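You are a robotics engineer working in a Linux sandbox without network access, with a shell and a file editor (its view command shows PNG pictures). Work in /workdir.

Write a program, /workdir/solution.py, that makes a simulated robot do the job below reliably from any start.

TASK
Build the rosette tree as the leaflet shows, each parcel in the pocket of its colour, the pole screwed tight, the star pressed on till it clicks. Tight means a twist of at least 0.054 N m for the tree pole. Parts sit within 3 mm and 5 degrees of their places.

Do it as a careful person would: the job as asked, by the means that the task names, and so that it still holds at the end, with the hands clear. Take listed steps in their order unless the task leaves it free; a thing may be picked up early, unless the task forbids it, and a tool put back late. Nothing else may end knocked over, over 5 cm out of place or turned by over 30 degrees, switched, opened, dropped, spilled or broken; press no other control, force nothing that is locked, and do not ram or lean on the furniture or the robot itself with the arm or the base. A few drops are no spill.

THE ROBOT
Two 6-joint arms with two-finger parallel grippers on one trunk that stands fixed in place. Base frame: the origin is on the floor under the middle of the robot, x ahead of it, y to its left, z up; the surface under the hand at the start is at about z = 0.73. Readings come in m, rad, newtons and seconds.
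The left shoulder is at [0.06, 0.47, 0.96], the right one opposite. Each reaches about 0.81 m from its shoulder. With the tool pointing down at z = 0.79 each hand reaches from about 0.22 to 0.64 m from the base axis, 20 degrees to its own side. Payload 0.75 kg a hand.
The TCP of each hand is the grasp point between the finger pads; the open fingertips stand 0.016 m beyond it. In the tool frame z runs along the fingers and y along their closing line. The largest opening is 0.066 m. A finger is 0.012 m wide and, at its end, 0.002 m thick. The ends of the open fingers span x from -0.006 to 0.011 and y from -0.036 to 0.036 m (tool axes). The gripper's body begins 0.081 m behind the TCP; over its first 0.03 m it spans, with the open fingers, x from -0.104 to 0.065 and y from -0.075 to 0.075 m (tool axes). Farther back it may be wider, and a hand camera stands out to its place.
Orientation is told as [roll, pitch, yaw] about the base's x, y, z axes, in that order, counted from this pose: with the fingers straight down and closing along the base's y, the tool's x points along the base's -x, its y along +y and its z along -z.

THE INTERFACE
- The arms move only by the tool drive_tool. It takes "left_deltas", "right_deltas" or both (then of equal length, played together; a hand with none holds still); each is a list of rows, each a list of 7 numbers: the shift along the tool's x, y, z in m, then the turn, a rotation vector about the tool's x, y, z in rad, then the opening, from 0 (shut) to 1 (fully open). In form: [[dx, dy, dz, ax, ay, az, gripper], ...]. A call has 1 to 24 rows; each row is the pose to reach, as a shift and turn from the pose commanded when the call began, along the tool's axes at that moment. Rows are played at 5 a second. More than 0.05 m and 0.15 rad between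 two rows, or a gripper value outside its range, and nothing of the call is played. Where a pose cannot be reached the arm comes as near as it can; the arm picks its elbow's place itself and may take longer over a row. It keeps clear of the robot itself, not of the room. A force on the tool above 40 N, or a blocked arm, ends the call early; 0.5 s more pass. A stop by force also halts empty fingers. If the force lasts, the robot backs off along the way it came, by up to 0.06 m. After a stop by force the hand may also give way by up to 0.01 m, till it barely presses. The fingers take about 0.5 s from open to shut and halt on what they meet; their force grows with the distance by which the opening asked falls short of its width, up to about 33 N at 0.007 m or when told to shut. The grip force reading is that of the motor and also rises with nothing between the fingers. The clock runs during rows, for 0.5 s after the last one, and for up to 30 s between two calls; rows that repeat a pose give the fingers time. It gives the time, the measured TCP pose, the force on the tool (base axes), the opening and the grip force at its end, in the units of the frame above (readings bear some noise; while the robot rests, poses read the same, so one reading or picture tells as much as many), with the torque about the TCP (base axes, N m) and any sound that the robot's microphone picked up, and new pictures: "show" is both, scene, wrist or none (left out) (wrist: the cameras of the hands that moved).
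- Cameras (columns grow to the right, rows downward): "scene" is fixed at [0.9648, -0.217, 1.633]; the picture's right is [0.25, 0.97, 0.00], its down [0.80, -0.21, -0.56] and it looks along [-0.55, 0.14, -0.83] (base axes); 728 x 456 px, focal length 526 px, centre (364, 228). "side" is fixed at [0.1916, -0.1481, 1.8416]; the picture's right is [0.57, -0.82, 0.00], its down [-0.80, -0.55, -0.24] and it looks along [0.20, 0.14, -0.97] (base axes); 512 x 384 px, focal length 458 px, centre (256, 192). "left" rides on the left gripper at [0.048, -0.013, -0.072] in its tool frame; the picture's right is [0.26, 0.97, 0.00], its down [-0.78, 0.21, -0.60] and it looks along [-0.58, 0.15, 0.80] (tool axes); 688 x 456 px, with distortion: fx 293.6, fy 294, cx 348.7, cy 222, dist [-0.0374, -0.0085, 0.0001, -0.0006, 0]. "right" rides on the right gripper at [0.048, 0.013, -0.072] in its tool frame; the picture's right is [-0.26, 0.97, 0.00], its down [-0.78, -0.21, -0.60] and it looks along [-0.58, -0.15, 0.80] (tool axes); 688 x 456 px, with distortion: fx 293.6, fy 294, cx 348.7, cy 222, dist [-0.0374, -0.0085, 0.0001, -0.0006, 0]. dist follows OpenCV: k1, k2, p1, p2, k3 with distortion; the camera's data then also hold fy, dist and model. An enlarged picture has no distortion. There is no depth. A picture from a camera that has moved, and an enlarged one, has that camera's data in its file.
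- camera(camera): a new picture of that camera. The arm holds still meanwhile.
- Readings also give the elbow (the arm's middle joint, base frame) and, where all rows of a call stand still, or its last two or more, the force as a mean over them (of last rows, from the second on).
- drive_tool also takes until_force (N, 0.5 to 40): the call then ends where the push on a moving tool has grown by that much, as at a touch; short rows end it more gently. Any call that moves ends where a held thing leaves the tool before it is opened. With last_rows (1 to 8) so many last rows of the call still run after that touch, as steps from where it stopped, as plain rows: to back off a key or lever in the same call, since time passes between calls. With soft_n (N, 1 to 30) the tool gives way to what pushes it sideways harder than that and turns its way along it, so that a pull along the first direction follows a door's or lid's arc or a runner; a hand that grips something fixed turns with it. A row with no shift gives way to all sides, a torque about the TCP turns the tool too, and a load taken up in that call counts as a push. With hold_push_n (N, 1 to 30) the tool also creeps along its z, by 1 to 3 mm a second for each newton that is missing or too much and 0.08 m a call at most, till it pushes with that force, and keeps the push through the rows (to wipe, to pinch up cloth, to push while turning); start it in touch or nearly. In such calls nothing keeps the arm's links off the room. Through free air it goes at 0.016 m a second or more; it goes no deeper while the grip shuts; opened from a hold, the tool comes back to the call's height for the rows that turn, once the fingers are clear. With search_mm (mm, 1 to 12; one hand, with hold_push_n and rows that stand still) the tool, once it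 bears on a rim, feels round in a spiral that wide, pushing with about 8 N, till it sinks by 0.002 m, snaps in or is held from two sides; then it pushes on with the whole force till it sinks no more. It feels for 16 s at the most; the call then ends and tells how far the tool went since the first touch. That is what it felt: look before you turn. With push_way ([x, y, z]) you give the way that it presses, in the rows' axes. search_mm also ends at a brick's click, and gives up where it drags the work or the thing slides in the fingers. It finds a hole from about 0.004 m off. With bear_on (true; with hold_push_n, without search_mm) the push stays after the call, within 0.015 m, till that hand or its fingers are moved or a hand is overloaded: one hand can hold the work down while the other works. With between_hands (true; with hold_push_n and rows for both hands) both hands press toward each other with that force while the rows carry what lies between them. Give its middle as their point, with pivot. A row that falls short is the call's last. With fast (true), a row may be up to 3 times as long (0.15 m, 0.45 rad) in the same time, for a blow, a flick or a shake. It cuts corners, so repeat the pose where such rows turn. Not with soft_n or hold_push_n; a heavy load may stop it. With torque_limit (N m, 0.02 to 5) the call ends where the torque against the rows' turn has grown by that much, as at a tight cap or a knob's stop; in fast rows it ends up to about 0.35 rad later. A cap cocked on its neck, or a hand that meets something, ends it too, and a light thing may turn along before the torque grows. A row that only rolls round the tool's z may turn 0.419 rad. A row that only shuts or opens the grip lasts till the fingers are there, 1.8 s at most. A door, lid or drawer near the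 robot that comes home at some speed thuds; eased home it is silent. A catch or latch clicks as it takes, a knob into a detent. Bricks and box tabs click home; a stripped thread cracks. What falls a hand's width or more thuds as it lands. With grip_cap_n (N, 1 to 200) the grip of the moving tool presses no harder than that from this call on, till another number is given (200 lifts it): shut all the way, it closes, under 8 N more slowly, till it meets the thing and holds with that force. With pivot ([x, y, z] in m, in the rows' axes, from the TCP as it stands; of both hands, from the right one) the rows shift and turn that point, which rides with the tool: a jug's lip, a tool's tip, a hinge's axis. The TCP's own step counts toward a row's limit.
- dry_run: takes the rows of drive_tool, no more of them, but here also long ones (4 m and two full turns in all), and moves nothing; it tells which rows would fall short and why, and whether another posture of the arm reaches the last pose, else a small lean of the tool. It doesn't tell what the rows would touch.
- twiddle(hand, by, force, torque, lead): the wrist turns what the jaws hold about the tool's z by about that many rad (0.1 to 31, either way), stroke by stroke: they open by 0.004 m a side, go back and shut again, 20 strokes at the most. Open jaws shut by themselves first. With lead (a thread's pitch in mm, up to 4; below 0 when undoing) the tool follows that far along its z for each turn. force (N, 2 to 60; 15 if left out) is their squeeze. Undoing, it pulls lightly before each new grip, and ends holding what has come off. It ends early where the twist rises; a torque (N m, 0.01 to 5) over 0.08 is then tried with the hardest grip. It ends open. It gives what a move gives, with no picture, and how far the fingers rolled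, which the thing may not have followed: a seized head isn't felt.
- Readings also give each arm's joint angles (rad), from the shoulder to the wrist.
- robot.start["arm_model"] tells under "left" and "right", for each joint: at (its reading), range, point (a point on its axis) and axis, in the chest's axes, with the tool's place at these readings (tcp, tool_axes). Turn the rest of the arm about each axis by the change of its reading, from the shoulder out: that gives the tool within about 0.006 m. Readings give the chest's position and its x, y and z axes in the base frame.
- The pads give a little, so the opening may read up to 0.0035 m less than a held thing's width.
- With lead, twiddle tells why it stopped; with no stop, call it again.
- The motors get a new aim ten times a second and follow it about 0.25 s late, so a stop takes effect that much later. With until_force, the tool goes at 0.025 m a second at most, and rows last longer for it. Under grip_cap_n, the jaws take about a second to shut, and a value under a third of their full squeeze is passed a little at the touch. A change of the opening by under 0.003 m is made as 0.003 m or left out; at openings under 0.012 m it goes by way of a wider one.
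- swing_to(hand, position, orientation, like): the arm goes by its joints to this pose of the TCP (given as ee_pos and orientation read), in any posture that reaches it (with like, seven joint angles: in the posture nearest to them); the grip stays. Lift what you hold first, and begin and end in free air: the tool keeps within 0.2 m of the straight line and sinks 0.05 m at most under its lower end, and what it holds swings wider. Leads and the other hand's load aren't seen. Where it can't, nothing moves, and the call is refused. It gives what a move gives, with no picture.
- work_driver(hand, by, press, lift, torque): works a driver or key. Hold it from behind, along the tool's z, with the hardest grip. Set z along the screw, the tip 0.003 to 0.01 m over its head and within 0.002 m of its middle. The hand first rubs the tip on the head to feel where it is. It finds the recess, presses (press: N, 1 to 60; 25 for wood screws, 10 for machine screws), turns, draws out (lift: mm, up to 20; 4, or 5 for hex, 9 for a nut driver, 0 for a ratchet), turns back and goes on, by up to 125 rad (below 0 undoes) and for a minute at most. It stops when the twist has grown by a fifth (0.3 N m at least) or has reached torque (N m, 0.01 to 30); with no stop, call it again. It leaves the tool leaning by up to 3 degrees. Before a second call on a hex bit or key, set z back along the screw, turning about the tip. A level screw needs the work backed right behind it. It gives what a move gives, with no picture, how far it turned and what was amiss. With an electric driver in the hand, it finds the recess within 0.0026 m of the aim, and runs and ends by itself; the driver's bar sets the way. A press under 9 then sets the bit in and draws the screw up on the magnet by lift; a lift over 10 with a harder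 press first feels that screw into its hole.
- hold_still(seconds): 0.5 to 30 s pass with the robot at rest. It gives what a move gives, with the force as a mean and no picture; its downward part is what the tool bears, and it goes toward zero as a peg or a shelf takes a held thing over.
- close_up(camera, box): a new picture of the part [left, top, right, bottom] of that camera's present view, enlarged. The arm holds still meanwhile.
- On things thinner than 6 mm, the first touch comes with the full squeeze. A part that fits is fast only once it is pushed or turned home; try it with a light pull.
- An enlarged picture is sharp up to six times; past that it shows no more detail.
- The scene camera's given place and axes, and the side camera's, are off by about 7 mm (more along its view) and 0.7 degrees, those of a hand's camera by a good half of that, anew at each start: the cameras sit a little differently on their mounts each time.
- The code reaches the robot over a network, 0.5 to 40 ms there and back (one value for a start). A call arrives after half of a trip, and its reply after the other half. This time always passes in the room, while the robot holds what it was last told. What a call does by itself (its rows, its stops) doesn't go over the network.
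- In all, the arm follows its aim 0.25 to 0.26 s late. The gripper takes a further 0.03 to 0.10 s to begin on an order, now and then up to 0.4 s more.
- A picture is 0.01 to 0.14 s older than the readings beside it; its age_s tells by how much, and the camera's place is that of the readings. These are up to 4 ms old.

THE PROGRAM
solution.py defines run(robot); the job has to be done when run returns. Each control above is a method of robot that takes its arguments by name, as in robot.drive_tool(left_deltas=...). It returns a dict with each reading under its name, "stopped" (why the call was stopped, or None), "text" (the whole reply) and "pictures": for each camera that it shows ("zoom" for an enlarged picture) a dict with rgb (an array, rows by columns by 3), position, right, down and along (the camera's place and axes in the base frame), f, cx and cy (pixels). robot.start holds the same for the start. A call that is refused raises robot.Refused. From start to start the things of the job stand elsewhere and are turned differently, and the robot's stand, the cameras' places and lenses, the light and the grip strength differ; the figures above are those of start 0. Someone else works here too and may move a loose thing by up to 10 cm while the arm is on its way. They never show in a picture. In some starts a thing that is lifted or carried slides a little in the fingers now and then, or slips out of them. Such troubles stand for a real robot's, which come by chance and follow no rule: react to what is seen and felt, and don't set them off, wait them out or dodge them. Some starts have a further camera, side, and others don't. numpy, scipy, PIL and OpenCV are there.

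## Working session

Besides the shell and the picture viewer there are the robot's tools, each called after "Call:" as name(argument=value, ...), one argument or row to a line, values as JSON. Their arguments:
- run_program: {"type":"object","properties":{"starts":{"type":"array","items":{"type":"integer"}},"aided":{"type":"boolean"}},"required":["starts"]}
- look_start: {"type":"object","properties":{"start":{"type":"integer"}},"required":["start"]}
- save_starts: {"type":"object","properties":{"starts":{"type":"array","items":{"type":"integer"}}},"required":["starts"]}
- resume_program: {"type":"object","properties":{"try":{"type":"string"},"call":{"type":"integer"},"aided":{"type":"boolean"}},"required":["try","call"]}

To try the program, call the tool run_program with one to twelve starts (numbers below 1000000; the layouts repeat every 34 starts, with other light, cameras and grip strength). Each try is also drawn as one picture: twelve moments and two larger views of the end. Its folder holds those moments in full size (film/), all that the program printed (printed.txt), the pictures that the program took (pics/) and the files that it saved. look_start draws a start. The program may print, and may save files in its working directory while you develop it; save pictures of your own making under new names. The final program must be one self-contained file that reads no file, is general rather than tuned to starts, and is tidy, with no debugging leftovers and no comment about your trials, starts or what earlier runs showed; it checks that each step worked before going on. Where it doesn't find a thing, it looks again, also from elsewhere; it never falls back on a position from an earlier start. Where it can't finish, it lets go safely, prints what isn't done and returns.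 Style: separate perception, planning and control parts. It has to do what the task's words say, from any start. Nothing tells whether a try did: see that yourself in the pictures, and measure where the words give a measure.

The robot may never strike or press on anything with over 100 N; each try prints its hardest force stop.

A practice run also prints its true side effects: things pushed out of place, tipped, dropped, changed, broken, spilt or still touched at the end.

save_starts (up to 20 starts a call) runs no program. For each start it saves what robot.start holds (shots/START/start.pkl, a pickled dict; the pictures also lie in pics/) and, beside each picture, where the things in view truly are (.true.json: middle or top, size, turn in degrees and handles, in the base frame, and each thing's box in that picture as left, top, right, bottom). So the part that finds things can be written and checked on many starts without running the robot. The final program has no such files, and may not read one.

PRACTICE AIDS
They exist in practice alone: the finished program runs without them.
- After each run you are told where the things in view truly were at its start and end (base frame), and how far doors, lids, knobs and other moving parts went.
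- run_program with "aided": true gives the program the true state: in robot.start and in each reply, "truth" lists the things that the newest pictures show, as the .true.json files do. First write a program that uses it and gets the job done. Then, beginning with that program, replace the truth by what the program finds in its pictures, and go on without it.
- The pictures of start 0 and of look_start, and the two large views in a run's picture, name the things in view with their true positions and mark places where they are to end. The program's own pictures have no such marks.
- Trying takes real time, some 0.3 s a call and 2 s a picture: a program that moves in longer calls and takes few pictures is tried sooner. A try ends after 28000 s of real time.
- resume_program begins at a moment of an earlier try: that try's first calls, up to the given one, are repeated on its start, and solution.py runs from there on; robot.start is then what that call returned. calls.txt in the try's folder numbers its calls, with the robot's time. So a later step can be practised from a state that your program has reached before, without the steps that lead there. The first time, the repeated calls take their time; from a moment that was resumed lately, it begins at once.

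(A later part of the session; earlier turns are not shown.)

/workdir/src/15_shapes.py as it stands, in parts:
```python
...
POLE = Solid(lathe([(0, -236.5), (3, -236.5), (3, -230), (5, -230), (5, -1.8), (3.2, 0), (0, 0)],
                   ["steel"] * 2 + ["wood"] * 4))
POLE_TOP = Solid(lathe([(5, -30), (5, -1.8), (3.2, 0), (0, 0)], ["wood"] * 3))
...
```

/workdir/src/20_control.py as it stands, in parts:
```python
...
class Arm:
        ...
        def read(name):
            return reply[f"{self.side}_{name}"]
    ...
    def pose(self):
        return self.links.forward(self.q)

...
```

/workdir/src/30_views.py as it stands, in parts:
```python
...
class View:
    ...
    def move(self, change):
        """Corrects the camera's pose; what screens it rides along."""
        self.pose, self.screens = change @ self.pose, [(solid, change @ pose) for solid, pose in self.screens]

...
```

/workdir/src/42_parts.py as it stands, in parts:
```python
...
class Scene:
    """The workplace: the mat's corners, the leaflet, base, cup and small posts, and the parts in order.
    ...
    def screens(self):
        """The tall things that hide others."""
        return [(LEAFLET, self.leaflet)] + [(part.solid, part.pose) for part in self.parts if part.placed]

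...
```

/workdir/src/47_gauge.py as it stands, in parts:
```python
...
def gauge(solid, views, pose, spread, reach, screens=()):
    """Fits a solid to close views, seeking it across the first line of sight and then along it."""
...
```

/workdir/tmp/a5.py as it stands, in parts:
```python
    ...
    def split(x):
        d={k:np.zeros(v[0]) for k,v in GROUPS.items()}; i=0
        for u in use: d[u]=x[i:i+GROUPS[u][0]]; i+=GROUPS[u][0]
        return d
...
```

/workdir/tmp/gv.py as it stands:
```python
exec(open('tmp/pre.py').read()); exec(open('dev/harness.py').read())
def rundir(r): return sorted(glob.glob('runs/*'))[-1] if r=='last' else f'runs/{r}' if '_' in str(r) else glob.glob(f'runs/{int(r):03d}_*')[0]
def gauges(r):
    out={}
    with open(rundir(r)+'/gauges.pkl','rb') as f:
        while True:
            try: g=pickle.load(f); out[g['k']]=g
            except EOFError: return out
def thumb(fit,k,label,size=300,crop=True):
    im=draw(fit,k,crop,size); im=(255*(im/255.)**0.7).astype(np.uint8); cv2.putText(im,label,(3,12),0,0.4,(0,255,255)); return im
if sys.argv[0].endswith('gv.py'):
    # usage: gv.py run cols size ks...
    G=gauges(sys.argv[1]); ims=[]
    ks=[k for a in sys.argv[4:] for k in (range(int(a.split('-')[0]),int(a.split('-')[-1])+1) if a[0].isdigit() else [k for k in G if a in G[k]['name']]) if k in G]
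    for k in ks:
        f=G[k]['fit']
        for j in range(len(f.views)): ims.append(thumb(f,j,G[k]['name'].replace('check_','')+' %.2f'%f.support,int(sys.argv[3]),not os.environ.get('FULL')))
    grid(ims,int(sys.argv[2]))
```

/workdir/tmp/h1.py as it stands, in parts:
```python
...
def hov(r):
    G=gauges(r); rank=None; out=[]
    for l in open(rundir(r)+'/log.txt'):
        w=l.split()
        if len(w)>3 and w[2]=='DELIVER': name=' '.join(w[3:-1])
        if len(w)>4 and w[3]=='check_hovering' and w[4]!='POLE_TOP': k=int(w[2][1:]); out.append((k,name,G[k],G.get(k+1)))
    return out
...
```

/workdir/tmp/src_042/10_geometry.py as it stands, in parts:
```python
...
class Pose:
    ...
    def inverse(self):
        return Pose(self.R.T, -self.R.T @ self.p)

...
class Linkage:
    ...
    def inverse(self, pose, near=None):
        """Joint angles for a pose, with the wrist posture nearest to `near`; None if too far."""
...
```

```bash
cd /workdir && cat src/60_crew.py src/52_sights.py src/55_choose.py
```

```text
# =============================================================================================
# Control: getting about, looking, taking and letting go
# =============================================================================================

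class Crew:
    """Both arms in the scene. `taken` is the run by which the last part was picked up."""

    def __init__(self, robot):
        self.arms = {side: Arm(robot, side) for side in ("left", "right")}
        self.scene = Scene()
        self.planner = Planner(self.scene, list(self.arms.values()))
        self.casts, self.surveys, self.taken = {}, 0, None

    @property
    def holder(self):
        return next((arm for arm in self.arms.values() if arm.part), None)

    def travel(self, arm, goal):
        """Swings to some joint angles by a free route."""
        if goal is None:
            raise Trouble(f"a pose is out of the {arm.side} arm's reach")
        for stop in route(Figure(arm, arm.width, loaded=True), self.planner.room(arm), arm.q, goal):
            start = arm.q
            count = int(np.abs((stop - start) * [1, 1, 1, 0.5, 0.5, 0.3]).max()) + 1
            for k in range(1, count + 1):
                arm.swing(start + (stop - start) * k / count)

    def park(self, arm):
        parked = posture(arm, *PARKED)
        if np.abs(arm.q - parked).max() > 0.1:
            self.travel(arm, parked)

    def watch(self, arm, stops, point, radius):
        """Close pictures of a place from each of some postures."""
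        views = []
        for q in stops:
            self.travel(arm, q)
            views.append(arm.look(point, radius))
        return views

    # ----- surveys

    def first_survey(self):
        """Looks the table over, calibrates the arms from the pictures and finds everything."""
        scene, views = self.scene, []
        self.surveys += 1
        for arm in self.arms.values():
            arm.swing(posture(arm, *PARKED))
        for arm in self.arms.values():
            for q in survey_postures(arm, self.surveys - 1):
                arm.swing(q)
                views.append(arm.look())
            arm.swing(posture(arm, *PARKED))
        scene.leaflet = find_leaflet(calibrate(self.arms, views))
        self.casts = {side: colour_cast([view for view in views if view.side == side]) for side in self.arms}
        finder = Finder(scene, views, self.casts, scene.screens())
        scene.mat, scene.base = finder.find_mat(), finder.find_base()
        finder.find_parts(scene.parts)
        scene.posts = finder.find_posts()

    def survey(self, parts):
        """Looks the table over again for some parts."""
        views = []
        self.surveys += 1
        for arm in self.arms.values():
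            self.park(arm)
        for arm in self.arms.values():
            arm.grip(FULL_OPENING)
            for q in survey_postures(arm, self.surveys - 1):
                if self.planner.room(arm).clearance(Figure(arm, arm.width).at(q)) > 0.02:
                    self.travel(arm, q)
                    views.append(arm.look())
            self.park(arm)
        Finder(self.scene, views, self.casts, self.scene.screens()).find_parts(parts)

    # ----- taking and letting go

    def check_lying(self, part, views, reach):
        """Brings a lying part's pose up to date from close pictures."""
        screens = [*self.scene.others(part), (BASE, self.scene.base)]
        fit = gauge_lying(part, views, self.scene.rival_poses(part), reach, screens)
        if fit.support < part.sure:
            self.scene.refuted.append(part.centre[:2])
            part.pose = None
            raise Missing(f"the {part.name} is not where it was seen")
        part.pose, part.spread = min(part.alike(fit.pose), key=lambda pose: pose.gap(part.pose)[1]), fit.spread

    def check_held(self, arm, radius=0.02):
        """Brings the held part's pose in the hand up to date; gives the picture."""
        part = arm.part
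        view = arm.look(arm.pose.apply(PADS), max(radius, part.sight))
        fit = gauge_held(part, view, arm.pose @ arm.hold, self.scene.others(part))
        if fit.support < 0.9 * part.sure:
            raise Askew(f"the {part.name} does not sit well in the hand")
        arm.hold = arm.pose.inverse() @ fit.pose
        return view

    def take(self, part, run):
        """Picks a part up, looking at it closely on the way."""
        arm, grasp, way_in = run.arm, run.grasp.pose, run.poses[0].p - run.poses[-1].p
        part.pose = planned = run.poses[-1] @ grasp.inverse()

        def confirm(views, reach, slack):
            self.check_lying(part, views, reach)
            shift, turn = planned.gap(part.pose)
            if shift > slack or turn > 0.25:
                raise Trouble(f"the {part.name} has shifted")

        self.park(self.planner.other(arm))
        arm.grip(run.opening)
        tools = poses_around(run.poses[0], (0, 20, 40), (-35, 0, 35), (-20, 0, 20))
        targets, seen_at = [(part.solid, planned)], run.poses[-1].apply(PADS)
        stops = vantages(arm, self.planner.room(arm), tools, run.joints[0], targets, self.scene.others(part), run.poses[-1])
        views = self.watch(arm, stops, seen_at, part.sight + 0.015)
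        confirm(views, 0.01, 0.008)
        self.travel(arm, arm.links.inverse((part.pose @ grasp).shifted(way_in), arm.q))
        arm.line((part.pose @ grasp).shifted(way_in / 5), pace=0.6)
        arm.nudge((part.pose @ grasp).shifted(way_in / 10))
        confirm(views + [arm.look(seen_at, part.sight + 0.004)], 0.004, 0.012)
        arm.home_in(part.pose @ grasp, lead=way_in / 20, tolerance=0.001)
        arm.relax()
        miss = arm.pose.inverse() @ part.pose @ grasp
        self.taken = run._replace(poses=[(part.pose @ grasp).shifted(way_in), part.pose @ grasp])
        arm.grip(run.grasp.width + 0.006, rows=2)
        arm.grip(0, rows=7, grip_cap_n=part.squeeze)
        arm.part, arm.hold, part.pose = part, Pose(miss.R, miss.p * [1, 0, 1]) @ run.grasp.firm.pose.inverse(), None
        arm.line(arm.pose.shifted(UP * HOVER), pace=0.6)

    def let_go(self, arm, opening, way_out):
        """Opens the fingers and draws them off; gives a close picture of the part left behind."""
        part, seen_at = arm.part, arm.pose.apply(PADS)
        arm.relax()
        part.pose, arm.part = arm.pose @ arm.hold, None
        arm.grip(opening, rows=4)
        arm.line(arm.pose.shifted(way_out), pace=0.6)
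        return arm.look(seen_at, part.sight + 0.01)

    def put_down(self, arm, spot=None):
        """Lays the held part on a spot, or on free mat, or else where it came from, however it has slid in the fingers."""
        part = arm.part
        spots = [spot] if spot else itertools.islice(self.planner.spots(part), 40 * (part.kind != "pole"))
        run = cheapest(self.planner.take(arm, part, self.taken.grasp.firm, spot) for spot in spots) or self.taken
        tool = run.poses[-1]
        lying, points = tool @ run.grasp.firm.pose.inverse(), part.solid.quads.reshape(-1, 3)
        self.travel(arm, arm.links.inverse(tool.shifted(HOVER * UP), run.joints[-1]))
        with contextlib.suppress(Askew):
            self.check_held(arm)
        foot, meant = (tool @ arm.hold).apply(points), lying.apply(points)
        tool = tool.shifted(np.r_[(lying.apply(part.tip) - (tool @ arm.hold).apply(part.tip))[:2], meant[:, 2].min() - foot[:, 2].min()])
        arm.line(tool.shifted(0.01 * UP), pace=0.6)
        arm.home_in(tool.shifted(0.001 * UP), tolerance=0.0015)
        view = self.let_go(arm, run.opening, run.poses[0].p - run.poses[-1].p)
        part.pose, part.spread = lying, [0.006, 0.006, 0.003, part.wobble, part.wobble, 0.3]
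        self.check_lying(part, [view], 0.01)

    def get_clear(self, arm):
        """Draws a hand back from whatever it is close to. What is well on the pole is let go."""
        part, pole = arm.part, self.scene.pole
        if part and pole.placed:
            x, y, z = pole.pose.inverse().apply((arm.pose @ arm.hold).apply(part.tip))
            if z < -0.018 and math.hypot(x, y) < 0.01:
                arm.part = None
        if self.planner.room(arm).clearance(Figure(arm, arm.width, loaded=True).at(arm.q)) < 0.01:
            if arm.opening == 0 and not arm.part:
                arm.grip(min(arm.width + WIDE_GAP, FULL_OPENING))
            with contextlib.suppress(Trouble):
                arm.line(arm.pose.shifted(0.03 * UP) if arm.part else backed_off(arm.pose), pace=0.5)
# =============================================================================================
# Planning: where to look from
# =============================================================================================

SURVEY = [(0.30, 0.42, 1.02, 0.0, -0.25), (0.42, 0.54, 0.98, -0.2, 0.0), (0.54, 0.42, 1.06, 0.1, 0.0),
          (0.42, 0.42, 0.98, 0.5, 0.0), (0.42, 0.30, 0.92, 1.1, 0.3), (0.35, 0.25, 0.87, 0.6, 0.2),
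          (0.23, 0.30, 0.98, 0.0, -0.3), (0.33, 0.22, 0.98, 0.2, -0.2), (0.28, 0.00, 0.93, 0.9, 0.1),
          (0.36, 0.05, 0.95, 0.1, 0.15), (0.40, 0.12, 0.90, 0.9, 0.6), (0.40, 0.20, 1.02, 0.2, 0.8),
          (0.50, 0.20, 1.07, 0.3, 0.1), (0.50, 0.10, 1.07, 0.7, 0.4), (0.58, 0.32, 1.07, 0.4, 0.15)]
PARKED = (0.25, 0.5, 1.1, 0.0, 0.3)


def posture(arm, x, outward, z, inward, lean):
    """An arm's joints for a pose that is given for either side alike."""
    side = np.sign(arm.links.shoulder[1])
    return arm.links.inverse(Pose(tool_axes(-side * inward, lean), [x, side * outward, z]))


def survey_postures(arm, count):
    """The postures of an arm's survey; they are different ones each time."""
    change = np.array([0.025, 0.04, 0.02, 0.25, 0.1]) * np.sin(count * np.array([2.0, 1.3, 0.5, 4.4, 3.6]))
    postures = [posture(arm, *(stop + change)) for stop in SURVEY]
    return [q for q in postures if q is not None and arm.links.within_limits(q)]


def poses_around(tool, backs, sides, ups):
    """A tool's pose, shifted by millimetres away from where its camera looks, sideways and up."""
    side = tool.R[:, 1]
    axes = np.array([np.cross(UP, side), side, UP]) / 1000
    return [tool.shifted(np.array(shift) @ axes) for shift in itertools.product(backs, sides, ups)]


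def poses_facing(arm, point, leans=(0.45, 0.75, 1.0)):
    """Tool poses that point at a place from some way off, on an arm's side of it."""
    headings = math.atan2(*(point - arm.links.shoulder)[1::-1]) + np.linspace(-1.25, 1.25, 11)
    return [backed_off(Pose(tool_axes(heading, lean), point), distance)
            for heading, lean, distance in itertools.product(headings, leans, (0.07, 0.12, 0.18, 0.25, 0.32))]


def insight(arm, tool, targets, screens):
    """What a picture taken at a tool pose would tell about the targets' place, as an information matrix."""
    camera, screens = arm.camera_at(tool), [*screens, (fingers(arm.width), tool)]
    outlines = [pose.apply(solid.outline(pose.inverse().apply(camera.pose.p), 0.003)[0]) for solid, pose in targets]
    shown = np.prod([in_sight(camera, points, screens, 15).sum() / max(len(points), 10) for points in outlines])
    ray = np.concatenate(outlines).mean(0) - camera.pose.p
    return shown ** (3 / len(targets)) * (np.eye(3) - np.outer(unit(ray), unit(ray))) / (np.linalg.norm(ray) + 0.2) ** 2


def vantages(arm, room, tools, near, targets, screens, last=None):
    """The joints for the two tool poses that together show some targets, each a solid with its pose, best.

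    With a `last` pose from which it will be seen in any case, only one more is chosen, which is `near` if none is free.
    """
    figure, options = Figure(arm, arm.width), []
    for tool in tools:
        q = arm.links.inverse(tool, near)
        if q is not None and arm.links.within_limits(q) and (cost := posture_cost(arm.links, q[None])) < 6:
            told = insight(arm, tool, targets, screens)
            if np.trace(told) > 0.8 and room.clearance(figure.at(q)) > 0.01:
                options.append((told / (1 + cost), [q]))
    pairs = itertools.product(options, [(insight(arm, last, targets, screens), [])]) if last else itertools.combinations(options, 2)
    best = max(pairs, key=lambda pair: np.linalg.eigvalsh(pair[0][0] + pair[1][0])[0], default=None)
    if not best and not last:
        raise Trouble(f"the {arm.side} arm finds no place to look from")
    return best[0][1] + best[1][1] if best else [near]
# =============================================================================================
# Planning: which hand takes and puts a part, and how
# =============================================================================================

Run = collections.namedtuple("Run", "cost arm grasp opening poses joints")
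Run.__doc__ = "A way for the tool through some poses that has been found reachable and free."
Errand = collections.namedtuple("Errand", "cost part take spot")
Errand.__doc__ = "A part to take, and the pose to put it down in, or None if it goes to its seat."

HOVER, BACK_OFF, WIDE_GAP, NARROW_GAP = 0.06, 0.055, 0.014, 0.008


def cheapest(options):
    return min(filter(None, options), key=lambda option: option.cost, default=None)


def backed_off(tool, distance=BACK_OFF):
    return tool.shifted(-distance * tool.R[:, 2])


def best_run(arm, grasp, candidates, near, apart, gap=WIDE_GAP):
    """The best of some lists of poses. The hand may graze the blocks `near`; those `apart` only at a high cost."""
    rated = [Run(posture_cost(arm.links, joints), arm, grasp, grasp.width + gap, poses, joints)
             for poses in candidates for joints in joint_runs(arm.links, poses)]
    figure, near, apart, best = Figure(arm, grasp.width + gap), Room(near), Room(apart), None
    for run in sorted(rated, key=lambda run: run.cost):
        if run.cost >= min(20, best.cost if best else np.inf):
            break
        least = 0.02
        for balls in map(figure.at, run.joints[::-1]):
            least = min(least, apart.clearance(balls))
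            if least < -0.006 or near.clearance(balls) < -0.0025:
                break
        else:
            closeness = ((0.02 - least) / 0.012) ** 4 + 4000 * max(0, 0.001 - least)
            best = cheapest([best, run._replace(cost=run.cost + closeness)])
    return best


class Planner:
    RELAY_COST, HARD = 4, 12

    def __init__(self, scene, arms):
        self.scene, self.arms = scene, arms

    def other(self, arm):
        return next(other for other in self.arms if other is not arm)

    def room(self, arm, more=()):
        """All that an arm has to keep clear of."""
        scene, other = self.scene, self.other(arm)
        load = other.part.blocks_at(other.pose @ other.hold) if other.part else []
        return Room([*scene.ground(), *scene.tree(), *scene.things(), *arm_blocks(other, other.q), *load, *more])

    def take(self, arm, part, grasp, lying):
        """The best way down to a part that lies, or is to lie, in some pose."""
        scene, tools = self.scene, [pose @ grasp.pose for pose in part.alike(lying)]
        if part.kind == "pole":
            candidates = [[backed_off(tool), tool.shifted(UP * HOVER), tool] for tool in tools]
        else:
            candidates = [[tool.shifted(UP * HOVER * share) for share in (1, 0.35, 0)] for tool in tools]
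        afloat = np.clip(Room(scene.ground()).distances(lying.apply(part.solid.quads.reshape(-1, 3))).min(), -0.01, 0.003)
        near = [(frame.shifted(afloat * UP), shape) for frame, shape in scene.ground()] + part.blocks_at(lying)
        apart = scene.tree() + scene.things(part)
        best = None
        for gap, cost in [(WIDE_GAP, grasp.cost), (NARROW_GAP, grasp.cost + 2)]:
            if not best or best.cost > cost + 3:
                run = best_run(arm, grasp, candidates, near, apart, gap)
                best = cheapest([best, run and run._replace(cost=run.cost + cost)])
        return best

    def put(self, arm, part, grasp, hold):
        """The best way to bring a part to its seat and to leave it; `hold` is its pose in the tool's frame."""
        scene, seat = self.scene, self.scene.seat(part)
        if part.kind == "pole":
            return self.stroke(arm, grasp, hold)
        rise = 0.04 if part.kind == "parcel" else scene.pole.pose.p[2] - seat.p[2] + part.height + 0.025
        candidates = [[tool.shifted(seat.R[:, 2] * rise * share) for share in (1, 0.6, 0.3, 0)] + [backed_off(tool)]
                      for tool in (pose @ hold.inverse() for pose in part.alike(seat))]
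        return best_run(arm, grasp, candidates, scene.ground() + scene.tree(), scene.things(part))

    def stroke(self, arm, grasp, hold):
        """The longest good clockwise turn of the hand round the standing pole."""
        scene, pole = self.scene, self.scene.pole
        tools = [pose @ hold.inverse() for pose in pole.alike(scene.seat(pole))][::-1] * 2
        for count in range(7, 2, -1):
            candidates = [[tools[k].shifted(UP * 0.04)] + tools[k:k + count] for k in range(pole.turns)]
            run = best_run(arm, grasp, candidates, scene.ground(), scene.tree() + scene.things(pole))
            if run and run.cost < 15 - 1.5 * count:
                return run._replace(cost=run.cost + 1.5 * (7 - count))

    def seating_costs(self, part):
        """What it costs to seat a part, for each arm and grasp with which that can be done."""
        return {(arm, grasp): run.cost for arm in self.arms for grasp in part.grasps
                if grasp.exact and (run := self.put(arm, part, grasp, grasp.pose.inverse()))}

    def direct(self, part, lying, costs):
        """The best way to take a part so that it can go straight to its seat."""
        best = None
        for (arm, grasp), cost in sorted(costs.items(), key=lambda item: item[1] + item[0][1].cost):
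            if not best or cost + grasp.cost < best.cost:
                take = self.take(arm, part, grasp, lying)
                best = cheapest([best, take and Errand(take.cost + cost, part, take, None)])
        return best

    def spots(self, part):
        """Poses in which a part can lie on free mat before the tree, those with most room first."""
        scene = self.scene
        low, high = scene.mat + np.array([[1], [-1]]) * (0.03 if part.kind == "rosette" else 0.05)
        grid = np.mgrid[low[0]:high[0]:0.015, low[1]:high[1]:0.015].reshape(2, -1).T
        grid = grid[(grid[:, 0] < scene.base.p[0]) & (np.linalg.norm(grid - scene.base.p[:2], axis=1) > 0.13)]
        points = np.c_[grid, np.full(len(grid), scene.mat_top + 0.004)]
        size = np.linalg.norm(part.solid.quads - [0, 0, part.middle], axis=2).max()
        spare = Room(scene.tree() + scene.things(part)).distances(points).min(0) - size
        while spare.max(initial=0) > 0.004:
            point = points[np.minimum(spare, 0.04).argmax()]
            spare[np.linalg.norm(points - point, axis=1) < 0.04] = 0
            yield from (Pose(R, point + UP * (height - 0.004) - R[:, 2] * part.middle)
                        for R, height in part.rests[::4])

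    def relay(self, part, costs, limit=np.inf):
        """The best way to shift a part to a spot from which it can be taken for its seat."""
        takes = [self.take(arm, part, grasp, part.pose) for arm in self.arms for grasp in part.grasps]
        takes, best = sorted(filter(None, takes), key=lambda run: run.cost)[:5], None
        for count, spot in enumerate(self.spots(part) if takes and costs else ()):
            if limit < self.RELAY_COST + takes[0].cost + min(costs.values()) + count / 8:
                break
            onward = self.direct(part, spot, costs)
            for take in takes if onward else ():
                cost = self.RELAY_COST + take.cost + onward.cost
                down = cost < limit and self.take(take.arm, part, take.grasp.firm, spot)
                if down and cost + down.cost - down.grasp.cost < limit:
                    limit = cost + down.cost - down.grasp.cost
                    best = Errand(limit, part, take, spot)
        return best

    def errand(self, wanted):
        """The best errand that brings on a part like the wanted one, or None."""
        parts = [part for part in self.scene.loose() if part.name == wanted.name and part.pose]
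        costs = self.seating_costs(wanted)
        best = cheapest(self.direct(part, part.pose, costs) for part in parts)
        for part in parts if wanted.kind != "pole" else ():
            if not best or best.cost > 2 * self.RELAY_COST:
                best = cheapest([best, self.relay(part, costs, best.cost if best else np.inf)])
        return best

    def clearing(self, wanted, limit):
        """An errand that shifts a part out of the wanted one's way, if the two together cost less than a limit."""
        others = [part for part in self.scene.loose() if part.pose and part is not wanted and part.kind != "pole"]
        for part in sorted(others, key=lambda part: np.linalg.norm(part.centre - wanted.centre))[:4]:
            pose, part.pose = part.pose, None
            freed, part.pose = self.errand(wanted), pose
            costs = {(arm, grasp): 0 for arm in self.arms for grasp in part.grasps if grasp.exact}
            if freed and (errand := self.relay(part, costs, limit - freed.cost)):
                return errand

    def next_errand(self):
        """The best errand for the part that is due, or one that first makes room for it, or None."""
        due = [part for part in self.scene.due() if part.pose]
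        errand = self.errand(self.scene.due()[0])
        if errand and errand.cost < self.HARD:
            return errand
        return next(filter(None, (self.clearing(part, errand.cost if errand else np.inf) for part in due)), errand)

    def rescue(self):
        """An errand that shifts a part now which the growing tree would put out of reach, or None."""
        loose = self.scene.loose()
        poses, hard = [part.pose for part in loose], []
        for wanted in loose:
            errand = self.errand(wanted)
            part = errand.part if errand else next(part for part in self.scene.loose() if part.name == wanted.name)
            if part.pose and part.kind != "pole" and (not errand or errand.cost > self.HARD):
                hard.append((part, self.seating_costs(part), errand.cost - self.RELAY_COST if errand else np.inf))
            part.pose, part.placed = self.scene.seat(part), True
        for part, pose in zip(loose, poses):
            part.pose, part.placed = pose, False
        return next(filter(None, (self.relay(*case) for case in hard)), None)
```

```bash
cd /workdir && cat dev/harness.py && cat tmp/mock.py && cat tmp/h1.py
```

```text
import types, traceback
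SOL=types.ModuleType('sol'); sys.modules['sol']=SOL
for _n,_c in list(globals().items()):
    if isinstance(_c,type) and _c.__module__ in(__name__,'builtins','sol') and _n[0].isupper(): _c.__module__='sol'; setattr(SOL,_n,_c)
def _vget(s):
    d=dict(s.__dict__); d['rgb']=cv2.imencode('.jpg',s.rgb,[cv2.IMWRITE_JPEG_QUALITY,96,cv2.IMWRITE_JPEG_SAMPLING_FACTOR,cv2.IMWRITE_JPEG_SAMPLING_FACTOR_444])[1]; return d
def _vset(s,d): s.__dict__.update(d); s.rgb=cv2.imdecode(d['rgb'],1)
View.__getstate__=_vget; View.__setstate__=_vset
Arm.__getstate__=lambda s:{k:v for k,v in s.__dict__.items() if k not in('robot','reply')}
MAXT=14; MAXTIME=7200
class DEV: depth=0; troubles=0; robot=None; builder=None; t0=time.time(); n0=0; k=0
def ncall(): return DEV.n0+(DEV.robot.n if DEV.robot else 0)
def log(*a):
    with open('log.txt','a') as o: print('#%d %.0fs'%(ncall(),time.time()-DEV.t0),*a,file=o)
def mm(v): return '['+' '.join('%.1f'%x for x in np.array(v)*1e3)+']'
def deg(v): return '['+' '.join('%.1f'%x for x in np.degrees(v))+']'
def solid_name(s):
    for n in 'POLE_HEEL BEAD TRUNK POLE POLE_TOP POLE_FOOT PARCEL BASE STAR CUP'.split():
        if globals()[n].quads.shape==s.quads.shape and np.allclose(globals()[n].quads,s.quads): return n
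    return 'ROSETTE'
def watch_gauge(f):
    def g(solid,views,pose,*a,**k):
        DEV.depth+=1
        try: fit=f(solid,views,pose,*a,**k)
        finally: DEV.depth-=1
        if DEV.robot and not DEV.depth:
            if isinstance(solid,Part): solid,pose=solid.solid,solid.pose
            DEV.k+=1; who=sys._getframe(1).f_code.co_name; name=f'g{DEV.k} {who} {solid_name(solid)}'
            log('  ',name,'n%d sup %.2f'%(len(fit.views),fit.support),'d',mm(fit.pose.p-pose.p),deg(rot_log(fit.pose.R@pose.R.T)))
            with open('gauges.pkl','ab') as o: pickle.dump(dict(k=DEV.k,name=name,fit=fit,f=f.__name__,pose=pose,a=a if f.__name__!='gauge_lying' else a[:1],kw=k),o)
        return fit
    return g
gauge,gauge_held,gauge_lying,gauge_shown=map(watch_gauge,(gauge,gauge_held,gauge_lying,gauge_shown))
def wrap_method(cls,name,before=None,after=None):
    f=getattr(cls,name)
    def g(s,*a,**k):
        if before: before(s,*a,**k)
        r=f(s,*a,**k)
        if after: after(s,r,*a,**k)
        return r
    setattr(cls,name,g)
def checkpoint(b,*a):
    pickle.dump((b,ncall(),DEV.k),open(f'state_{ncall()}.pkl','wb'))
def _errand(b,e):
    if time.time()-DEV.t0>MAXTIME: raise KeyboardInterrupt
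    DEV.builder=b; checkpoint(b); r=e.take; log('ERRAND',e.part.name,r.arm.side,'lean',r.grasp.lean,'cost %.1f'%e.cost,'at',mm(e.part.centre),'spot '+mm(e.spot.p) if e.spot else '')
wrap_method(Builder,'run_errand',_errand)
def _deliver(b,arm): checkpoint(b); log('DELIVER',arm.part.name,b.attempts)
wrap_method(Builder,'deliver',_deliver)
wrap_method(Builder,'recover',lambda b:log('RECOVER'))
wrap_method(Arm,'nudge',None,lambda s,r,*a,**k:log('      nudge',mm(r),'F',s.force))
wrap_method(Arm,'grip',None,lambda s,r,o,*a,**k:o==0 and log('   grip',s.width,s.reply[s.side+'_grasp_force']))
wrap_method(Arm,'press',None,lambda s,r,rest,f:log('   press',f,mm(s.pose.p-s.links.forward(rest+s.offsets).p),s.force,s.sounds))
wrap_method(Builder,'pole_gap',None,lambda s,r,*a:log('   GAP %.2f'%(r*1e3)))
def _finder(s,scene,views,*a):
    if DEV.robot: pickle.dump(views,open(f'survey_{ncall()}.pkl','wb'))
wrap_method(Finder,'__init__',_finder)
wrap_method(Finder,'find_parts',None,lambda s,r,*a:DEV.robot and log('SURVEY missing:',[p.name for p in s.scene.loose() if not p.pose]))
_ti=Trouble.__init__
def _trouble(s,*a):
    _ti(s,*a)
    if DEV.robot and isinstance(s,Resisted): log('resisted')
    elif DEV.robot:
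        log('TROUBLE',*a); print('#%d'%ncall(),'T:',str(a[0])[:110]); DEV.troubles+=1
        if DEV.troubles>=MAXT and type(s).__name__!='Resisted': raise KeyboardInterrupt
Trouble.__init__=_trouble
RESUME=None
_run=run
def run(robot):
    DEV.robot=robot=Rec(robot)
    try:
        if RESUME:
            b,DEV.n0,DEV.k=pickle.load(open(RESUME,'rb')); robot.n0=DEV.n0
            for arm in b.arms.values():
                rested=arm.rested; arm.robot=robot; arm.note(robot.start) if arm.side+'_ee_pos' in robot.start else None; arm.rested=rested
            b.scene.__dict__.setdefault('refuted',[])
            DEV.builder=b; t=b.build(); b.finish(); print('left',[p.name for p in b.scene.loose()],t)
        else: _run(robot)
    except (Exception,KeyboardInterrupt):
        if DEV.builder: checkpoint(DEV.builder)
        log(traceback.format_exc()); print('ABORT' if 'KeyboardInterrupt' in traceback.format_exc() else traceback.format_exc()[-700:])
    import resource; log('END rss',resource.getrusage(0).ru_maxrss//1024); print('calls',ncall(),'real %.0fs'%(time.time()-DEV.t0))
exec(open('tmp/d3.py').read())
cv2.setNumThreads(1)
# logic and planner dry run with a perfect robot
class MF:
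    def __init__(s,pose,spread=None): s.pose=pose; s.support=0.9; s.spread=[.004]*6
def _move(a,q): a.motor=np.array(q); a.aim_joints=a.motor; a.aim=a.links.forward(a.motor); N[0]+=1
def _play(a,c,**o):
    _move(a,c[-1]); a.width=a.opening if a.opening else 0.02
    if 'torque_limit' in o: raise Resisted('x')
    a.sounds.append('snap')
Arm.play=_play; Arm.lag=lambda a,q,w:np.zeros(6)
def _aim(a,q): _move(a,q); return True
Arm.aim_at=_aim; Arm.interrupted=lambda a:False
def _look(a,*k): N[0]+=1; v=types.SimpleNamespace(screens=[],pose=a.camera_at(a.pose).pose,tool=a.pose); return v
Arm.look=_look
gauge=lambda s,v,p,*a:MF(p); gauge_held=gauge_shown=gauge; gauge_gap=lambda *a:0.0
gauge_lying=lambda part,*a:MF(part.pose)
Builder.seek_in_seat=lambda s:None
Builder.survey=lambda s,parts:(_ for _ in ()).throw(KeyboardInterrupt())
_re=Builder.run_errand
def re_(b,e):
    out.append('%s%s:%s%.0f%s'%(e.part.name[:3],e.part.kind[:1],e.take.arm.side[0].upper(),e.cost,'*' if e.spot else '')); _re(b,e)
checkpoint=lambda *a:None; log=lambda *a:None
Builder.run_errand=re_
def _t(s,*a):
    Exception.__init__(s,*a)
    if not isinstance(s,Resisted): out.append('T<%s>'%a[0])
Trouble.__init__=_t
_ch=Builder.check_hovering
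def ch(b,arm,run):
    w=b.planner.other(arm); S=[]
    _w=b.watch
    def watch(a,stops,*k): S.extend(stops); return _w(a,stops,*k)
    b.watch=watch
    try: _ch(b,arm,run)
    finally: del b.watch
    c=[w.camera_at(w.links.forward(q)).pose.p-b.scene.pole.pose.p for q in S]; h=np.cross(arm.pose.R[:,1],UP)
    W.append([round(np.degrees(angle_between(c[0]*[1,1,0],c[1]*[1,1,0])))]+[round(np.linalg.norm(x)*100) for x in c])
Builder.check_hovering=ch
_route=route
def route(f,room,s,g,*m):
    if m: out.append("Tm%.3f"%m[0])
    try: return _route(f,room,s,g,*m)
    except Trouble:
        pickle.dump((b,f,room,s,g),open("tmp/route.pkl","wb")); out.append("T"+traceback.extract_stack()[-3].name+traceback.extract_stack()[-4].name); raise
for st in map(int,sys.argv[1:]):
    N=[0]; out=[]; W=[]; t=time.process_time()
    b=Builder(FakeRobot(st)); b.scene=b.planner.scene=pickle.load(open(f'tmp/scene_{st}.pkl','rb'))
    for a in b.arms.values(): a.motor=posture(a,*PARKED); a.reply={'stopped':None,a.side+'_grasp_force':0}
    b.SETBACKS=4
    try: b.build(); b.finish()
    except KeyboardInterrupt: pass
    W=np.array(W or [[0,0,0]])
    print(st,'left',len(b.scene.loose()),'calls',N[0],'cpu %.0f'%(time.process_time()-t),'sep',W[:,0].min(),W[:,0].max(),'dist',W[:,1:].min(),W[:,1:].max(),' '.join(o for o in out if o[0]=='T' or o[-1]=='*' or float(o.split(':')[1][1:])>4),flush=True)
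exec(open('tmp/r3.py').read())
# offline check of anchored watcher views
def hov(r):
    G=gauges(r); rank=None; out=[]
    for l in open(rundir(r)+'/log.txt'):
        w=l.split()
        if len(w)>3 and w[2]=='DELIVER': name=' '.join(w[3:-1])
        if len(w)>4 and w[3]=='check_hovering' and w[4]!='POLE_TOP': k=int(w[2][1:]); out.append((k,name,G[k],G.get(k+1)))
    return out
parts={p.name:p for p in Scene().parts}; ims=[]
for r in sys.argv[1].split(','):
    b=state(r) if 0 else pickle.load(open(rundir(r)+'/state_94.pkl','rb'))[0]
    for k,name,g,g2 in hov(r):
        if len(sys.argv)>2 and str(k) not in sys.argv[2].split(','): continue
        part=parts[name]; V=g['fit'].views; held=g['pose']; (fing,tool),screens=g['a']; side='left' if V[0].side=='right' else 'right'
        hand=[(fing,tool),(hand_body(side),tool)]; top=screens[[i for i,(s,p) in enumerate(screens) if s.quads.shape==POLE.quads.shape][0]][1]
        scr=[(s,p) for s,p in screens if p is not top]
        for s,p in scr+hand: s.lofts=getattr(s,'lofts',None)
        hand[0]=(fingers(0.021),tool)
        t=time.process_time(); A=[]
        for v in V:
            f=gauge(POLE_TOP,[v],top,[0.004]*3+[0.01]*3,0.014,scr+[(part.solid,held)]); ch=top@f.pose.inverse(); v.move(ch); A.append((round(f.support,2),mm(f.pose.p-top.p),deg(rot_log(ch.R))))
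        f=gauge_shown(part.shown,V,held,hand,screens)
        old=g['fit'].pose.apply(part.tip)-g2['fit'].pose.p if 'POLE_TOP' in g2['name'] else np.zeros(3)
        print(r[-1],k,name[:9],*['%.2f%s%s'%a for a in A],'sup %.2f'%f.support,mm(f.pose.p-held.p),deg(rot_log(f.pose.R@held.R.T)),'vs old',mm(f.pose.apply(part.tip)-top.p-old),'%.0fs'%(time.process_time()-t),flush=True)
        for j,v in enumerate(V):
            im=draw(f,j,False,300); F=Fit(POLE_TOP,[v],top,[1]*6); im2=draw(F,0,False,300,(255,255,0)); im=np.maximum(im,im2); cv2.putText(im,'%d %.2f'%(k,f.support),(3,12),0,0.4,(0,255,255)); ims.append(im)
grid(ims,6)
```

```bash
cd /workdir && cat tmp/r3.py | head -40; OMP_NUM_THREADS=1 python3 tmp/h1.py 042_start7 103,133,171,121,152,87
```

```text
exec(open('tmp/gv.py').read())
cv2.setNumThreads(1)
def pleated(radius,foot,N,amp,apex,squash=1.0,inner_amp=None):
    a=np.arange(2*N)*np.pi/N; c=np.c_[np.cos(a),np.sin(a)]; hi=np.arange(2*N)%2
    rim=np.c_[radius*c,-foot+amp*hi]; t=9/radius
    inner=rim*t+np.array([0,0,apex])*(1-t)
    rings,bands=lathe([(5.55,-14),(6.5,-15),(11,-15),(11,0)]+BORE+[(5.55,-14)],["wood"]*6)
    rings[:,:,1]*=squash
    return Solid((rings,bands),(np.array([inner,rim,inner])/1000,["card"]*2))
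NAMES=["giant","huge","large","medium","small","little","tiny"]
def cases(kinds=('hovering','held','lying')):
    out=[]
    for r in ['042_start6','042_start7','042_start9']:
        G=gauges(r); rank=None
        for l in open(rundir(r)+'/log.txt'):
            w=l.split()
            if len(w)>3 and w[2] in('ERRAND','DELIVER') and w[3] in NAMES: rank=NAMES.index(w[3])
            if len(w)>4 and w[4]=='ROSETTE' and w[3].replace('check_','') in kinds: out.append((r,int(w[2][1:]),rank,G[int(w[2][1:])]))
    return out
if __name__=='__main__' and sys.argv[0].endswith('r3.py'):
  C=[c for c in cases(('hovering',)) if c[3]['fit'].support>0.58 and c[1]!=123]
  ims=[]
  for r,k,rank,g in C:
    f=g['fit']; v=f.views[1]; best=[]
    for N in range(int(27-1.55*rank)-1,int(27-1.55*rank)+3):
        S=pleated(68-7.2*rank,24-0.6*rank,N,8-0.5*rank,-11.5)
        fs=[Fit(S,[v],f.pose@Pose(rot_z(a*2*np.pi/N)),[0.003]*3+[0.05,0.05,0.1],0.002,f.screens[1]).search(0.003,0.001,sight_axes(v,f.pose.p)[1:]).refine((0.003,0.002,0.0012,0.0007,0.0005)) for a in np.arange(4)/4]
        best.append((max(fs,key=lambda x:x.support),N))
    print(r[-2:],k,rank,[(N,round(x.support,2)) for x,N in best],flush=True)
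    x,N=max(best,key=lambda t:t[0].support); ims.append(thumb(x,0,f'{k} r{rank} N{N} {x.support:.2f}',450,False))
  grid(ims[:12],4)
7 103 red bead 0.72[1.0 1.2 0.0][0.2 -0.1 -0.0] 0.83[1.7 -0.1 0.6][-0.0 -0.1 -0.0] sup 0.63 [-2.9 0.7 1.8] [-1.2 0.3 0.1] vs old [1.7 -0.9 0.3] 4s
7 121 large gre 0.83[1.2 -0.7 -0.5][-0.1 -0.1 0.0] 0.88[1.2 -1.0 -0.3][-0.1 -0.0 -0.0] sup 0.64 [-0.6 0.1 1.1] [0.3 0.2 0.3] vs old [-0.0 0.9 30.2] 2s
7 133 large gre 0.48[0.1 0.4 1.7][-0.0 0.0 0.0] 0.40[2.2 1.7 1.6][-0.0 0.0 0.0] sup 0.62 [2.3 -7.3 -1.6] [0.5 -1.7 0.1] vs old [-0.7 6.2 1.1] 3s
7 152 medium cr 0.84[1.0 0.2 -0.7][0.1 -0.1 0.0] 0.88[1.0 -0.4 -0.5][-0.1 -0.1 -0.0] sup 0.58 [-0.4 0.9 1.6] [0.3 0.3 0.2] vs old [0.1 1.3 0.8] 4s
7 171 small gre 0.80[0.7 -0.4 -0.7][-0.0 -0.1 0.0] 0.88[-0.9 -0.5 -0.4][-0.1 0.0 0.0] sup 0.58 [-1.1 3.8 1.8] [0.6 -2.7 -0.1] vs old [0.3 3.4 0.5] 2s
```

View /workdir/tmp/a.png

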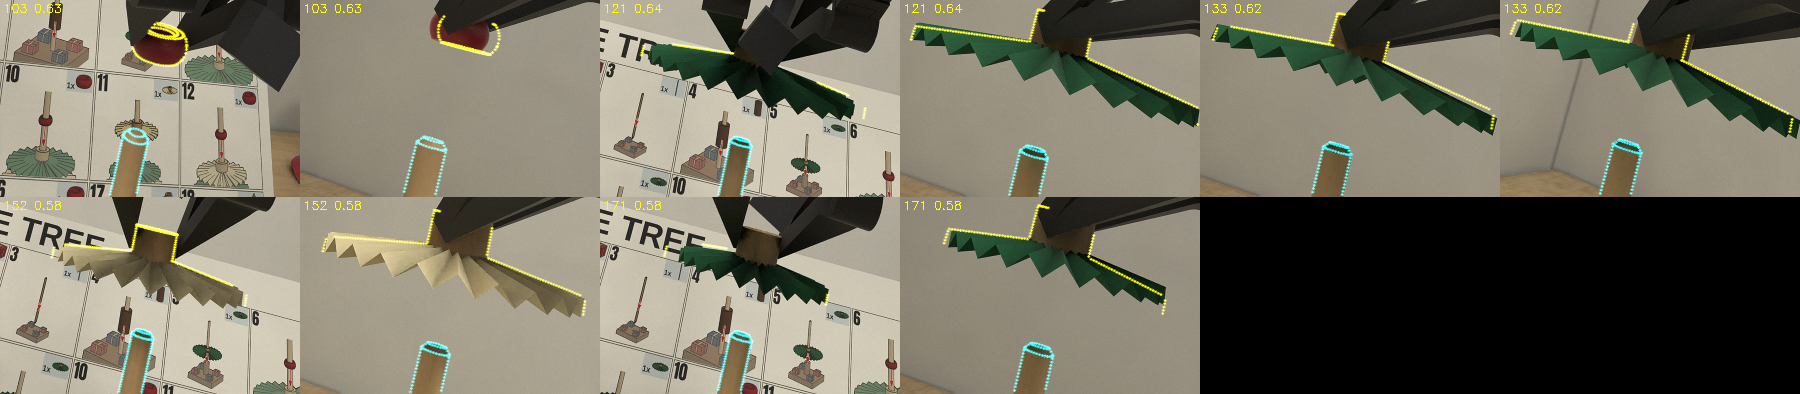

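```bash
cd /workdir && cat tmp/gv.py; grep -n "check_hovering" runs/042_start7/log.txt | head -40
```

```text
exec(open('tmp/pre.py').read()); exec(open('dev/harness.py').read())
def rundir(r): return sorted(glob.glob('runs/*'))[-1] if r=='last' else f'runs/{r}' if '_' in str(r) else glob.glob(f'runs/{int(r):03d}_*')[0]
def gauges(r):
    out={}
    with open(rundir(r)+'/gauges.pkl','rb') as f:
        while True:
            try: g=pickle.load(f); out[g['k']]=g
            except EOFError: return out
def thumb(fit,k,label,size=300,crop=True):
    im=draw(fit,k,crop,size); im=(255*(im/255.)**0.7).astype(np.uint8); cv2.putText(im,label,(3,12),0,0.4,(0,255,255)); return im
if sys.argv[0].endswith('gv.py'):
    # usage: gv.py run cols size ks...
    G=gauges(sys.argv[1]); ims=[]
    ks=[k for a in sys.argv[4:] for k in (range(int(a.split('-')[0]),int(a.split('-')[-1])+1) if a[0].isdigit() else [k for k in G if a in G[k]['name']]) if k in G]
    for k in ks:
        f=G[k]['fit']
        for j in range(len(f.views)): ims.append(thumb(f,j,G[k]['name'].replace('check_','')+' %.2f'%f.support,int(sys.argv[3]),not os.environ.get('FULL')))
    grid(ims,int(sys.argv[2]))
239:#494 1270s    g61 check_hovering TRUNK n2 sup 0.80 d [0.7 -0.7 -0.2] [0.4 0.5 -0.4]
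240:#494 1271s    g62 check_hovering POLE_TOP n2 sup 0.81 d [0.1 -0.7 -1.1] [0.0 0.0 0.0]
275:#582 1406s    g74 check_hovering ROSETTE n2 sup 0.78 d [1.7 -0.1 0.3] [7.7 -6.5 0.0]
276:#582 1407s    g75 check_hovering POLE_TOP n2 sup 0.84 d [0.5 -0.7 -0.3] [0.0 0.0 0.0]
300:#639 1504s    g82 check_hovering BEAD n2 sup 0.43 d [0.2 3.9 0.8] [2.5 -0.0 0.0]
301:#639 1504s    g83 check_hovering POLE_TOP n2 sup 0.62 d [1.8 0.9 1.1] [0.0 0.0 -0.0]
314:#665 1559s    g86 check_hovering BEAD n2 sup 0.63 d [1.1 0.6 1.2] [-3.1 -2.2 -0.2]
315:#665 1559s    g87 check_hovering POLE_TOP n2 sup 0.65 d [0.4 3.6 0.5] [-0.0 0.0 0.0]
341:#730 1668s    g95 check_hovering ROSETTE n2 sup 0.44 d [1.7 0.1 -1.4] [0.5 -0.1 0.4]
342:#730 1668s    g96 check_hovering POLE_TOP n2 sup 0.66 d [1.5 0.3 -0.6] [-0.0 0.0 -0.0]
364:#785 1766s    g103 check_hovering BEAD n2 sup 0.60 d [-3.0 2.8 2.2] [-2.5 0.7 0.2]
365:#785 1767s    g104 check_hovering POLE_TOP n2 sup 0.59 d [1.5 0.9 0.7] [0.0 0.0 0.0]
381:#813 1820s    g107 check_hovering BEAD n2 sup 0.69 d [1.2 1.6 0.4] [-3.2 -1.0 0.1]
382:#813 1821s    g108 check_hovering POLE_TOP n2 sup 0.76 d [-2.9 3.1 2.1] [0.0 0.0 0.0]
405:#869 1906s    g115 check_hovering ROSETTE n2 sup 0.60 d [1.6 -1.1 -0.1] [2.4 3.3 -0.0]
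406:#869 1906s    g116 check_hovering POLE_TOP n2 sup 0.79 d [1.5 0.6 0.5] [0.0 0.0 0.0]
419:#897 1957s    g119 check_hovering ROSETTE n2 sup 0.27 d [1.2 -1.3 0.1] [0.6 0.1 0.1]
424:#914 1992s    g121 check_hovering ROSETTE n2 sup 0.20 d [5.7 5.0 -11.1] [0.4 -1.8 0.0]
429:#931 2025s    g123 check_hovering ROSETTE n2 sup 0.69 d [-1.6 14.7 3.4] [-2.4 3.9 0.0]
430:#931 2025s    g124 check_hovering POLE_TOP n2 sup 0.80 d [1.4 -1.0 -0.3] [0.0 0.0 -0.0]
462:#999 2140s    g133 check_hovering ROSETTE n2 sup 0.64 d [1.5 -2.9 0.2] [-0.1 -1.1 0.1]
463:#999 2141s    g134 check_hovering POLE_TOP n2 sup 0.73 d [-1.6 10.5 3.0] [-0.0 0.0 0.0]
483:#1051 2233s    g141 check_hovering BEAD n2 sup 0.56 d [0.6 0.1 0.2] [0.5 -0.5 0.1]
484:#1051 2234s    g142 check_hovering POLE_TOP n2 sup 0.75 d [0.9 1.2 0.7] [-0.0 0.0 0.0]
508:#1107 2334s    g149 check_hovering ROSETTE n2 sup 0.78 d [0.1 -1.1 -0.6] [21.9 -12.9 0.8]
509:#1107 2335s    g150 check_hovering POLE_TOP n2 sup 0.62 d [0.8 0.3 0.5] [0.0 0.0 0.0]
514:#1126 2373s    g152 check_hovering ROSETTE n2 sup 0.83 d [1.0 -0.0 0.3] [-0.2 2.3 0.0]
515:#1126 2374s    g153 check_hovering POLE_TOP n2 sup 0.84 d [0.8 0.2 -0.5] [0.0 0.0 0.0]
539:#1181 2489s    g160 check_hovering BEAD n2 sup 0.61 d [1.5 0.4 1.3] [-3.4 0.3 -0.1]
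540:#1181 2490s    g161 check_hovering POLE_TOP n2 sup 0.88 d [0.7 -0.1 0.4] [0.0 0.0 -0.0]
564:#1232 2577s    g168 check_hovering ROSETTE n2 sup 0.83 d [-0.9 -1.0 -0.4] [0.8 -2.9 -0.3]
565:#1232 2577s    g169 check_hovering POLE_TOP n2 sup 0.87 d [1.5 -0.4 1.4] [0.0 0.0 0.0]
570:#1251 2606s    g171 check_hovering ROSETTE n2 sup 0.91 d [-1.0 0.3 0.8] [0.6 2.6 -0.1]
571:#1251 2606s    g172 check_hovering POLE_TOP n2 sup 0.83 d [-0.9 -0.1 -0.4] [0.0 0.0 -0.0]
596:#1305 2696s    g179 check_hovering BEAD n2 sup 0.49 d [1.7 1.7 0.8] [-2.1 -4.3 0.0]
597:#1305 2696s    g180 check_hovering POLE_TOP n2 sup 0.63 d [-1.2 1.6 1.0] [0.0 0.0 0.0]
617:#1357 2811s    g187 check_hovering ROSETTE n2 sup 0.38 d [-1.6 14.2 3.3] [-0.2 5.2 -0.0]
618:#1357 2812s    g188 check_hovering POLE_TOP n2 sup 0.79 d [2.0 0.2 0.6] [0.0 0.0 -0.0]
666:    self.check_hovering(arm, run)
668:  File "solution.py", line 2139, in check_hovering
```

```bash
cd /workdir && grep -n "def draw" -A14 tmp/pre.py; cat > tmp/h2.py <<'EOF'
exec(open('tmp/h1.py').read().split("parts={")[0])
parts={p.name:p for p in Scene().parts}; ims=[]; C=[]
for r in sys.argv[1].split(','):
    for k,name,g,g2 in hov(r):
        part=parts[name]; V=g['fit'].views; held=g['pose']; (fing,tool),screens=g['a']; side='left' if V[0].side=='right' else 'right'
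        top=screens[[i for i,(s,p) in enumerate(screens) if s.quads.shape==POLE.quads.shape][0]][1]
        scr=[(s,p) for s,p in screens if p is not top]; A=[]
        for v in V:
            f=gauge(POLE_TOP,[v],top,[0.004]*3+[0.01]*3,0.014,scr+[(part.solid,held)]); v.move(top@f.pose.inverse()); A.append(f.support)
        w=2*np.abs(fing.quads[...,1]+0*0.001-0.001).min()
        C.append(dict(r=r,k=k,name=name,V=V,held=held,tool=tool,side=side,top=top,screens=screens,A=A,w=w))
        print(r,k,name,np.round(A,2),round(w,4),flush=True)
pickle.dump(C,open('tmp/hov.pkl','wb'))
EOF
OMP_NUM_THREADS=1 python3 tmp/h2.py 042_start7,042_start1,042_start6,042_start9 | awk '{printf "%s | ", $0} END{print ""}' | sed 's/042_start//g'
```

```text
33:def draw(fit,k=0,crop=True,size=460,col=(0,255,255),im=None):
34-    v=fit.views[k]; e=Edges(fit.solid,fit.pose,v,fit.spacing,fit.screens[k]); im=np.ascontiguousarray(v.rgb[...,::-1])
35-    lo,hi=(np.maximum(e.pixels.min(0)-25,0).astype(int),np.minimum(e.pixels.max(0)+25,v.size).astype(int)) if crop and len(e.pixels) else (np.zeros(2,int),np.array(v.size))
36-    s=size/max(hi-lo); im=cv2.resize(im[lo[1]:hi[1],lo[0]:hi[0]],None,fx=s,fy=s,interpolation=cv2.INTER_CUBIC)
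37-    for p in (e.pixels-lo+0.5)*s-0.5: cv2.circle(im,tuple((p*16).astype(int).tolist()),12,col,-1,cv2.LINE_AA,4)
38-    return np.ascontiguousarray(im[::-1,::-1])
39-def tell(n,f): 
40-    C=np.sqrt(np.diag(np.linalg.inv(f.information))) if hasattr(f,'information') else np.zeros(6)
41-    print(n,(f.pose.p*1e3).round(2),'tilt',np.degrees(f.pose.R[:2,2]).round(2),'sup %.2f sc %.2f'%(f.support,f.score),'sd',(C[:3]*1e3).round(2),np.degrees(C[3:]).round(1))
42-def big_set(st):
43-    fn=f'/workdir/tmp/big{st}.pkl'
44-    if os.path.exists(fn): return load_views(fn)
45-    run=f'/workdir/runs/004_start{st}'
46-    L=pickle.load(open(run+'/log.pkl','rb')); fs=[f for f in sorted(glob.glob(run+'/pics/*.png')) if not f.split('/')[-1].startswith('000')]
47-    arms={s:Arm(FakeRobot(st),s) for s in('left','right')}; views=[]
7 61 brown trunk [0.8 0.8] 0.0235 | 7 74 giant green rosette [0.88 0.82] 0.019 | 7 82 red bead [0.74 0.86] 0.0196 | 7 86 red bead [0.82 0.87] 0.0196 | 7 95 huge cream rosette [0.87 0.89] 0.0202 | 7 103 red bead [0.72 0.83] 0.0199 | 7 107 red bead [0.78 0.81] 0.0199 | 7 115 large green rosette [0.83 0.89] 0.0202 | 7 119 large green rosette [0.86 0.88] 0.0196 | 7 121 large green rosette [0.83 0.88] 0.0193 | 7 123 large green rosette [0.8  0.88] 0.0193 | 7 133 large green rosette [0.48 0.4 ] 0.019 | 7 141 red bead [0.77 0.86] 0.0204 | 7 149 medium cream rosette [0.82 0.82] 0.021 | 7 152 medium cream rosette [0.84 0.88] 0.021 | 7 160 red bead [0.91 0.88] 0.021 | 7 168 small green rosette [0.88 0.85] 0.0196 | 7 171 small green rosette [0.8  0.88] 0.0196 | 7 179 red bead [0.74 0.81] 0.0207 | 7 187 little cream rosette [0.69 0.87] 0.0196 | 1 63 brown trunk [0.7  0.85] 0.0249 | 6 69 brown trunk [0.89 0.85] 0.0248 | 6 82 giant green rosette [0.97 0.89] 0.0198 | 9 67 brown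 trunk [0.89 0.52] 0.0234 | 9 75 giant green rosette [0.84 0.89] 0.0198 | 9 83 red bead [0.67 0.86] 0.0211 | 9 92 red bead [0.67 0.87] 0.0211 | 9 101 red bead [0.58 0.83] 0.0208 | 9 109 huge cream rosette [0.9  0.75] 0.0182 | 9 113 huge cream rosette [0.85 0.85] 0.0182 | 9 116 huge cream rosette [0.71 0.83] 0.0186 | 
```

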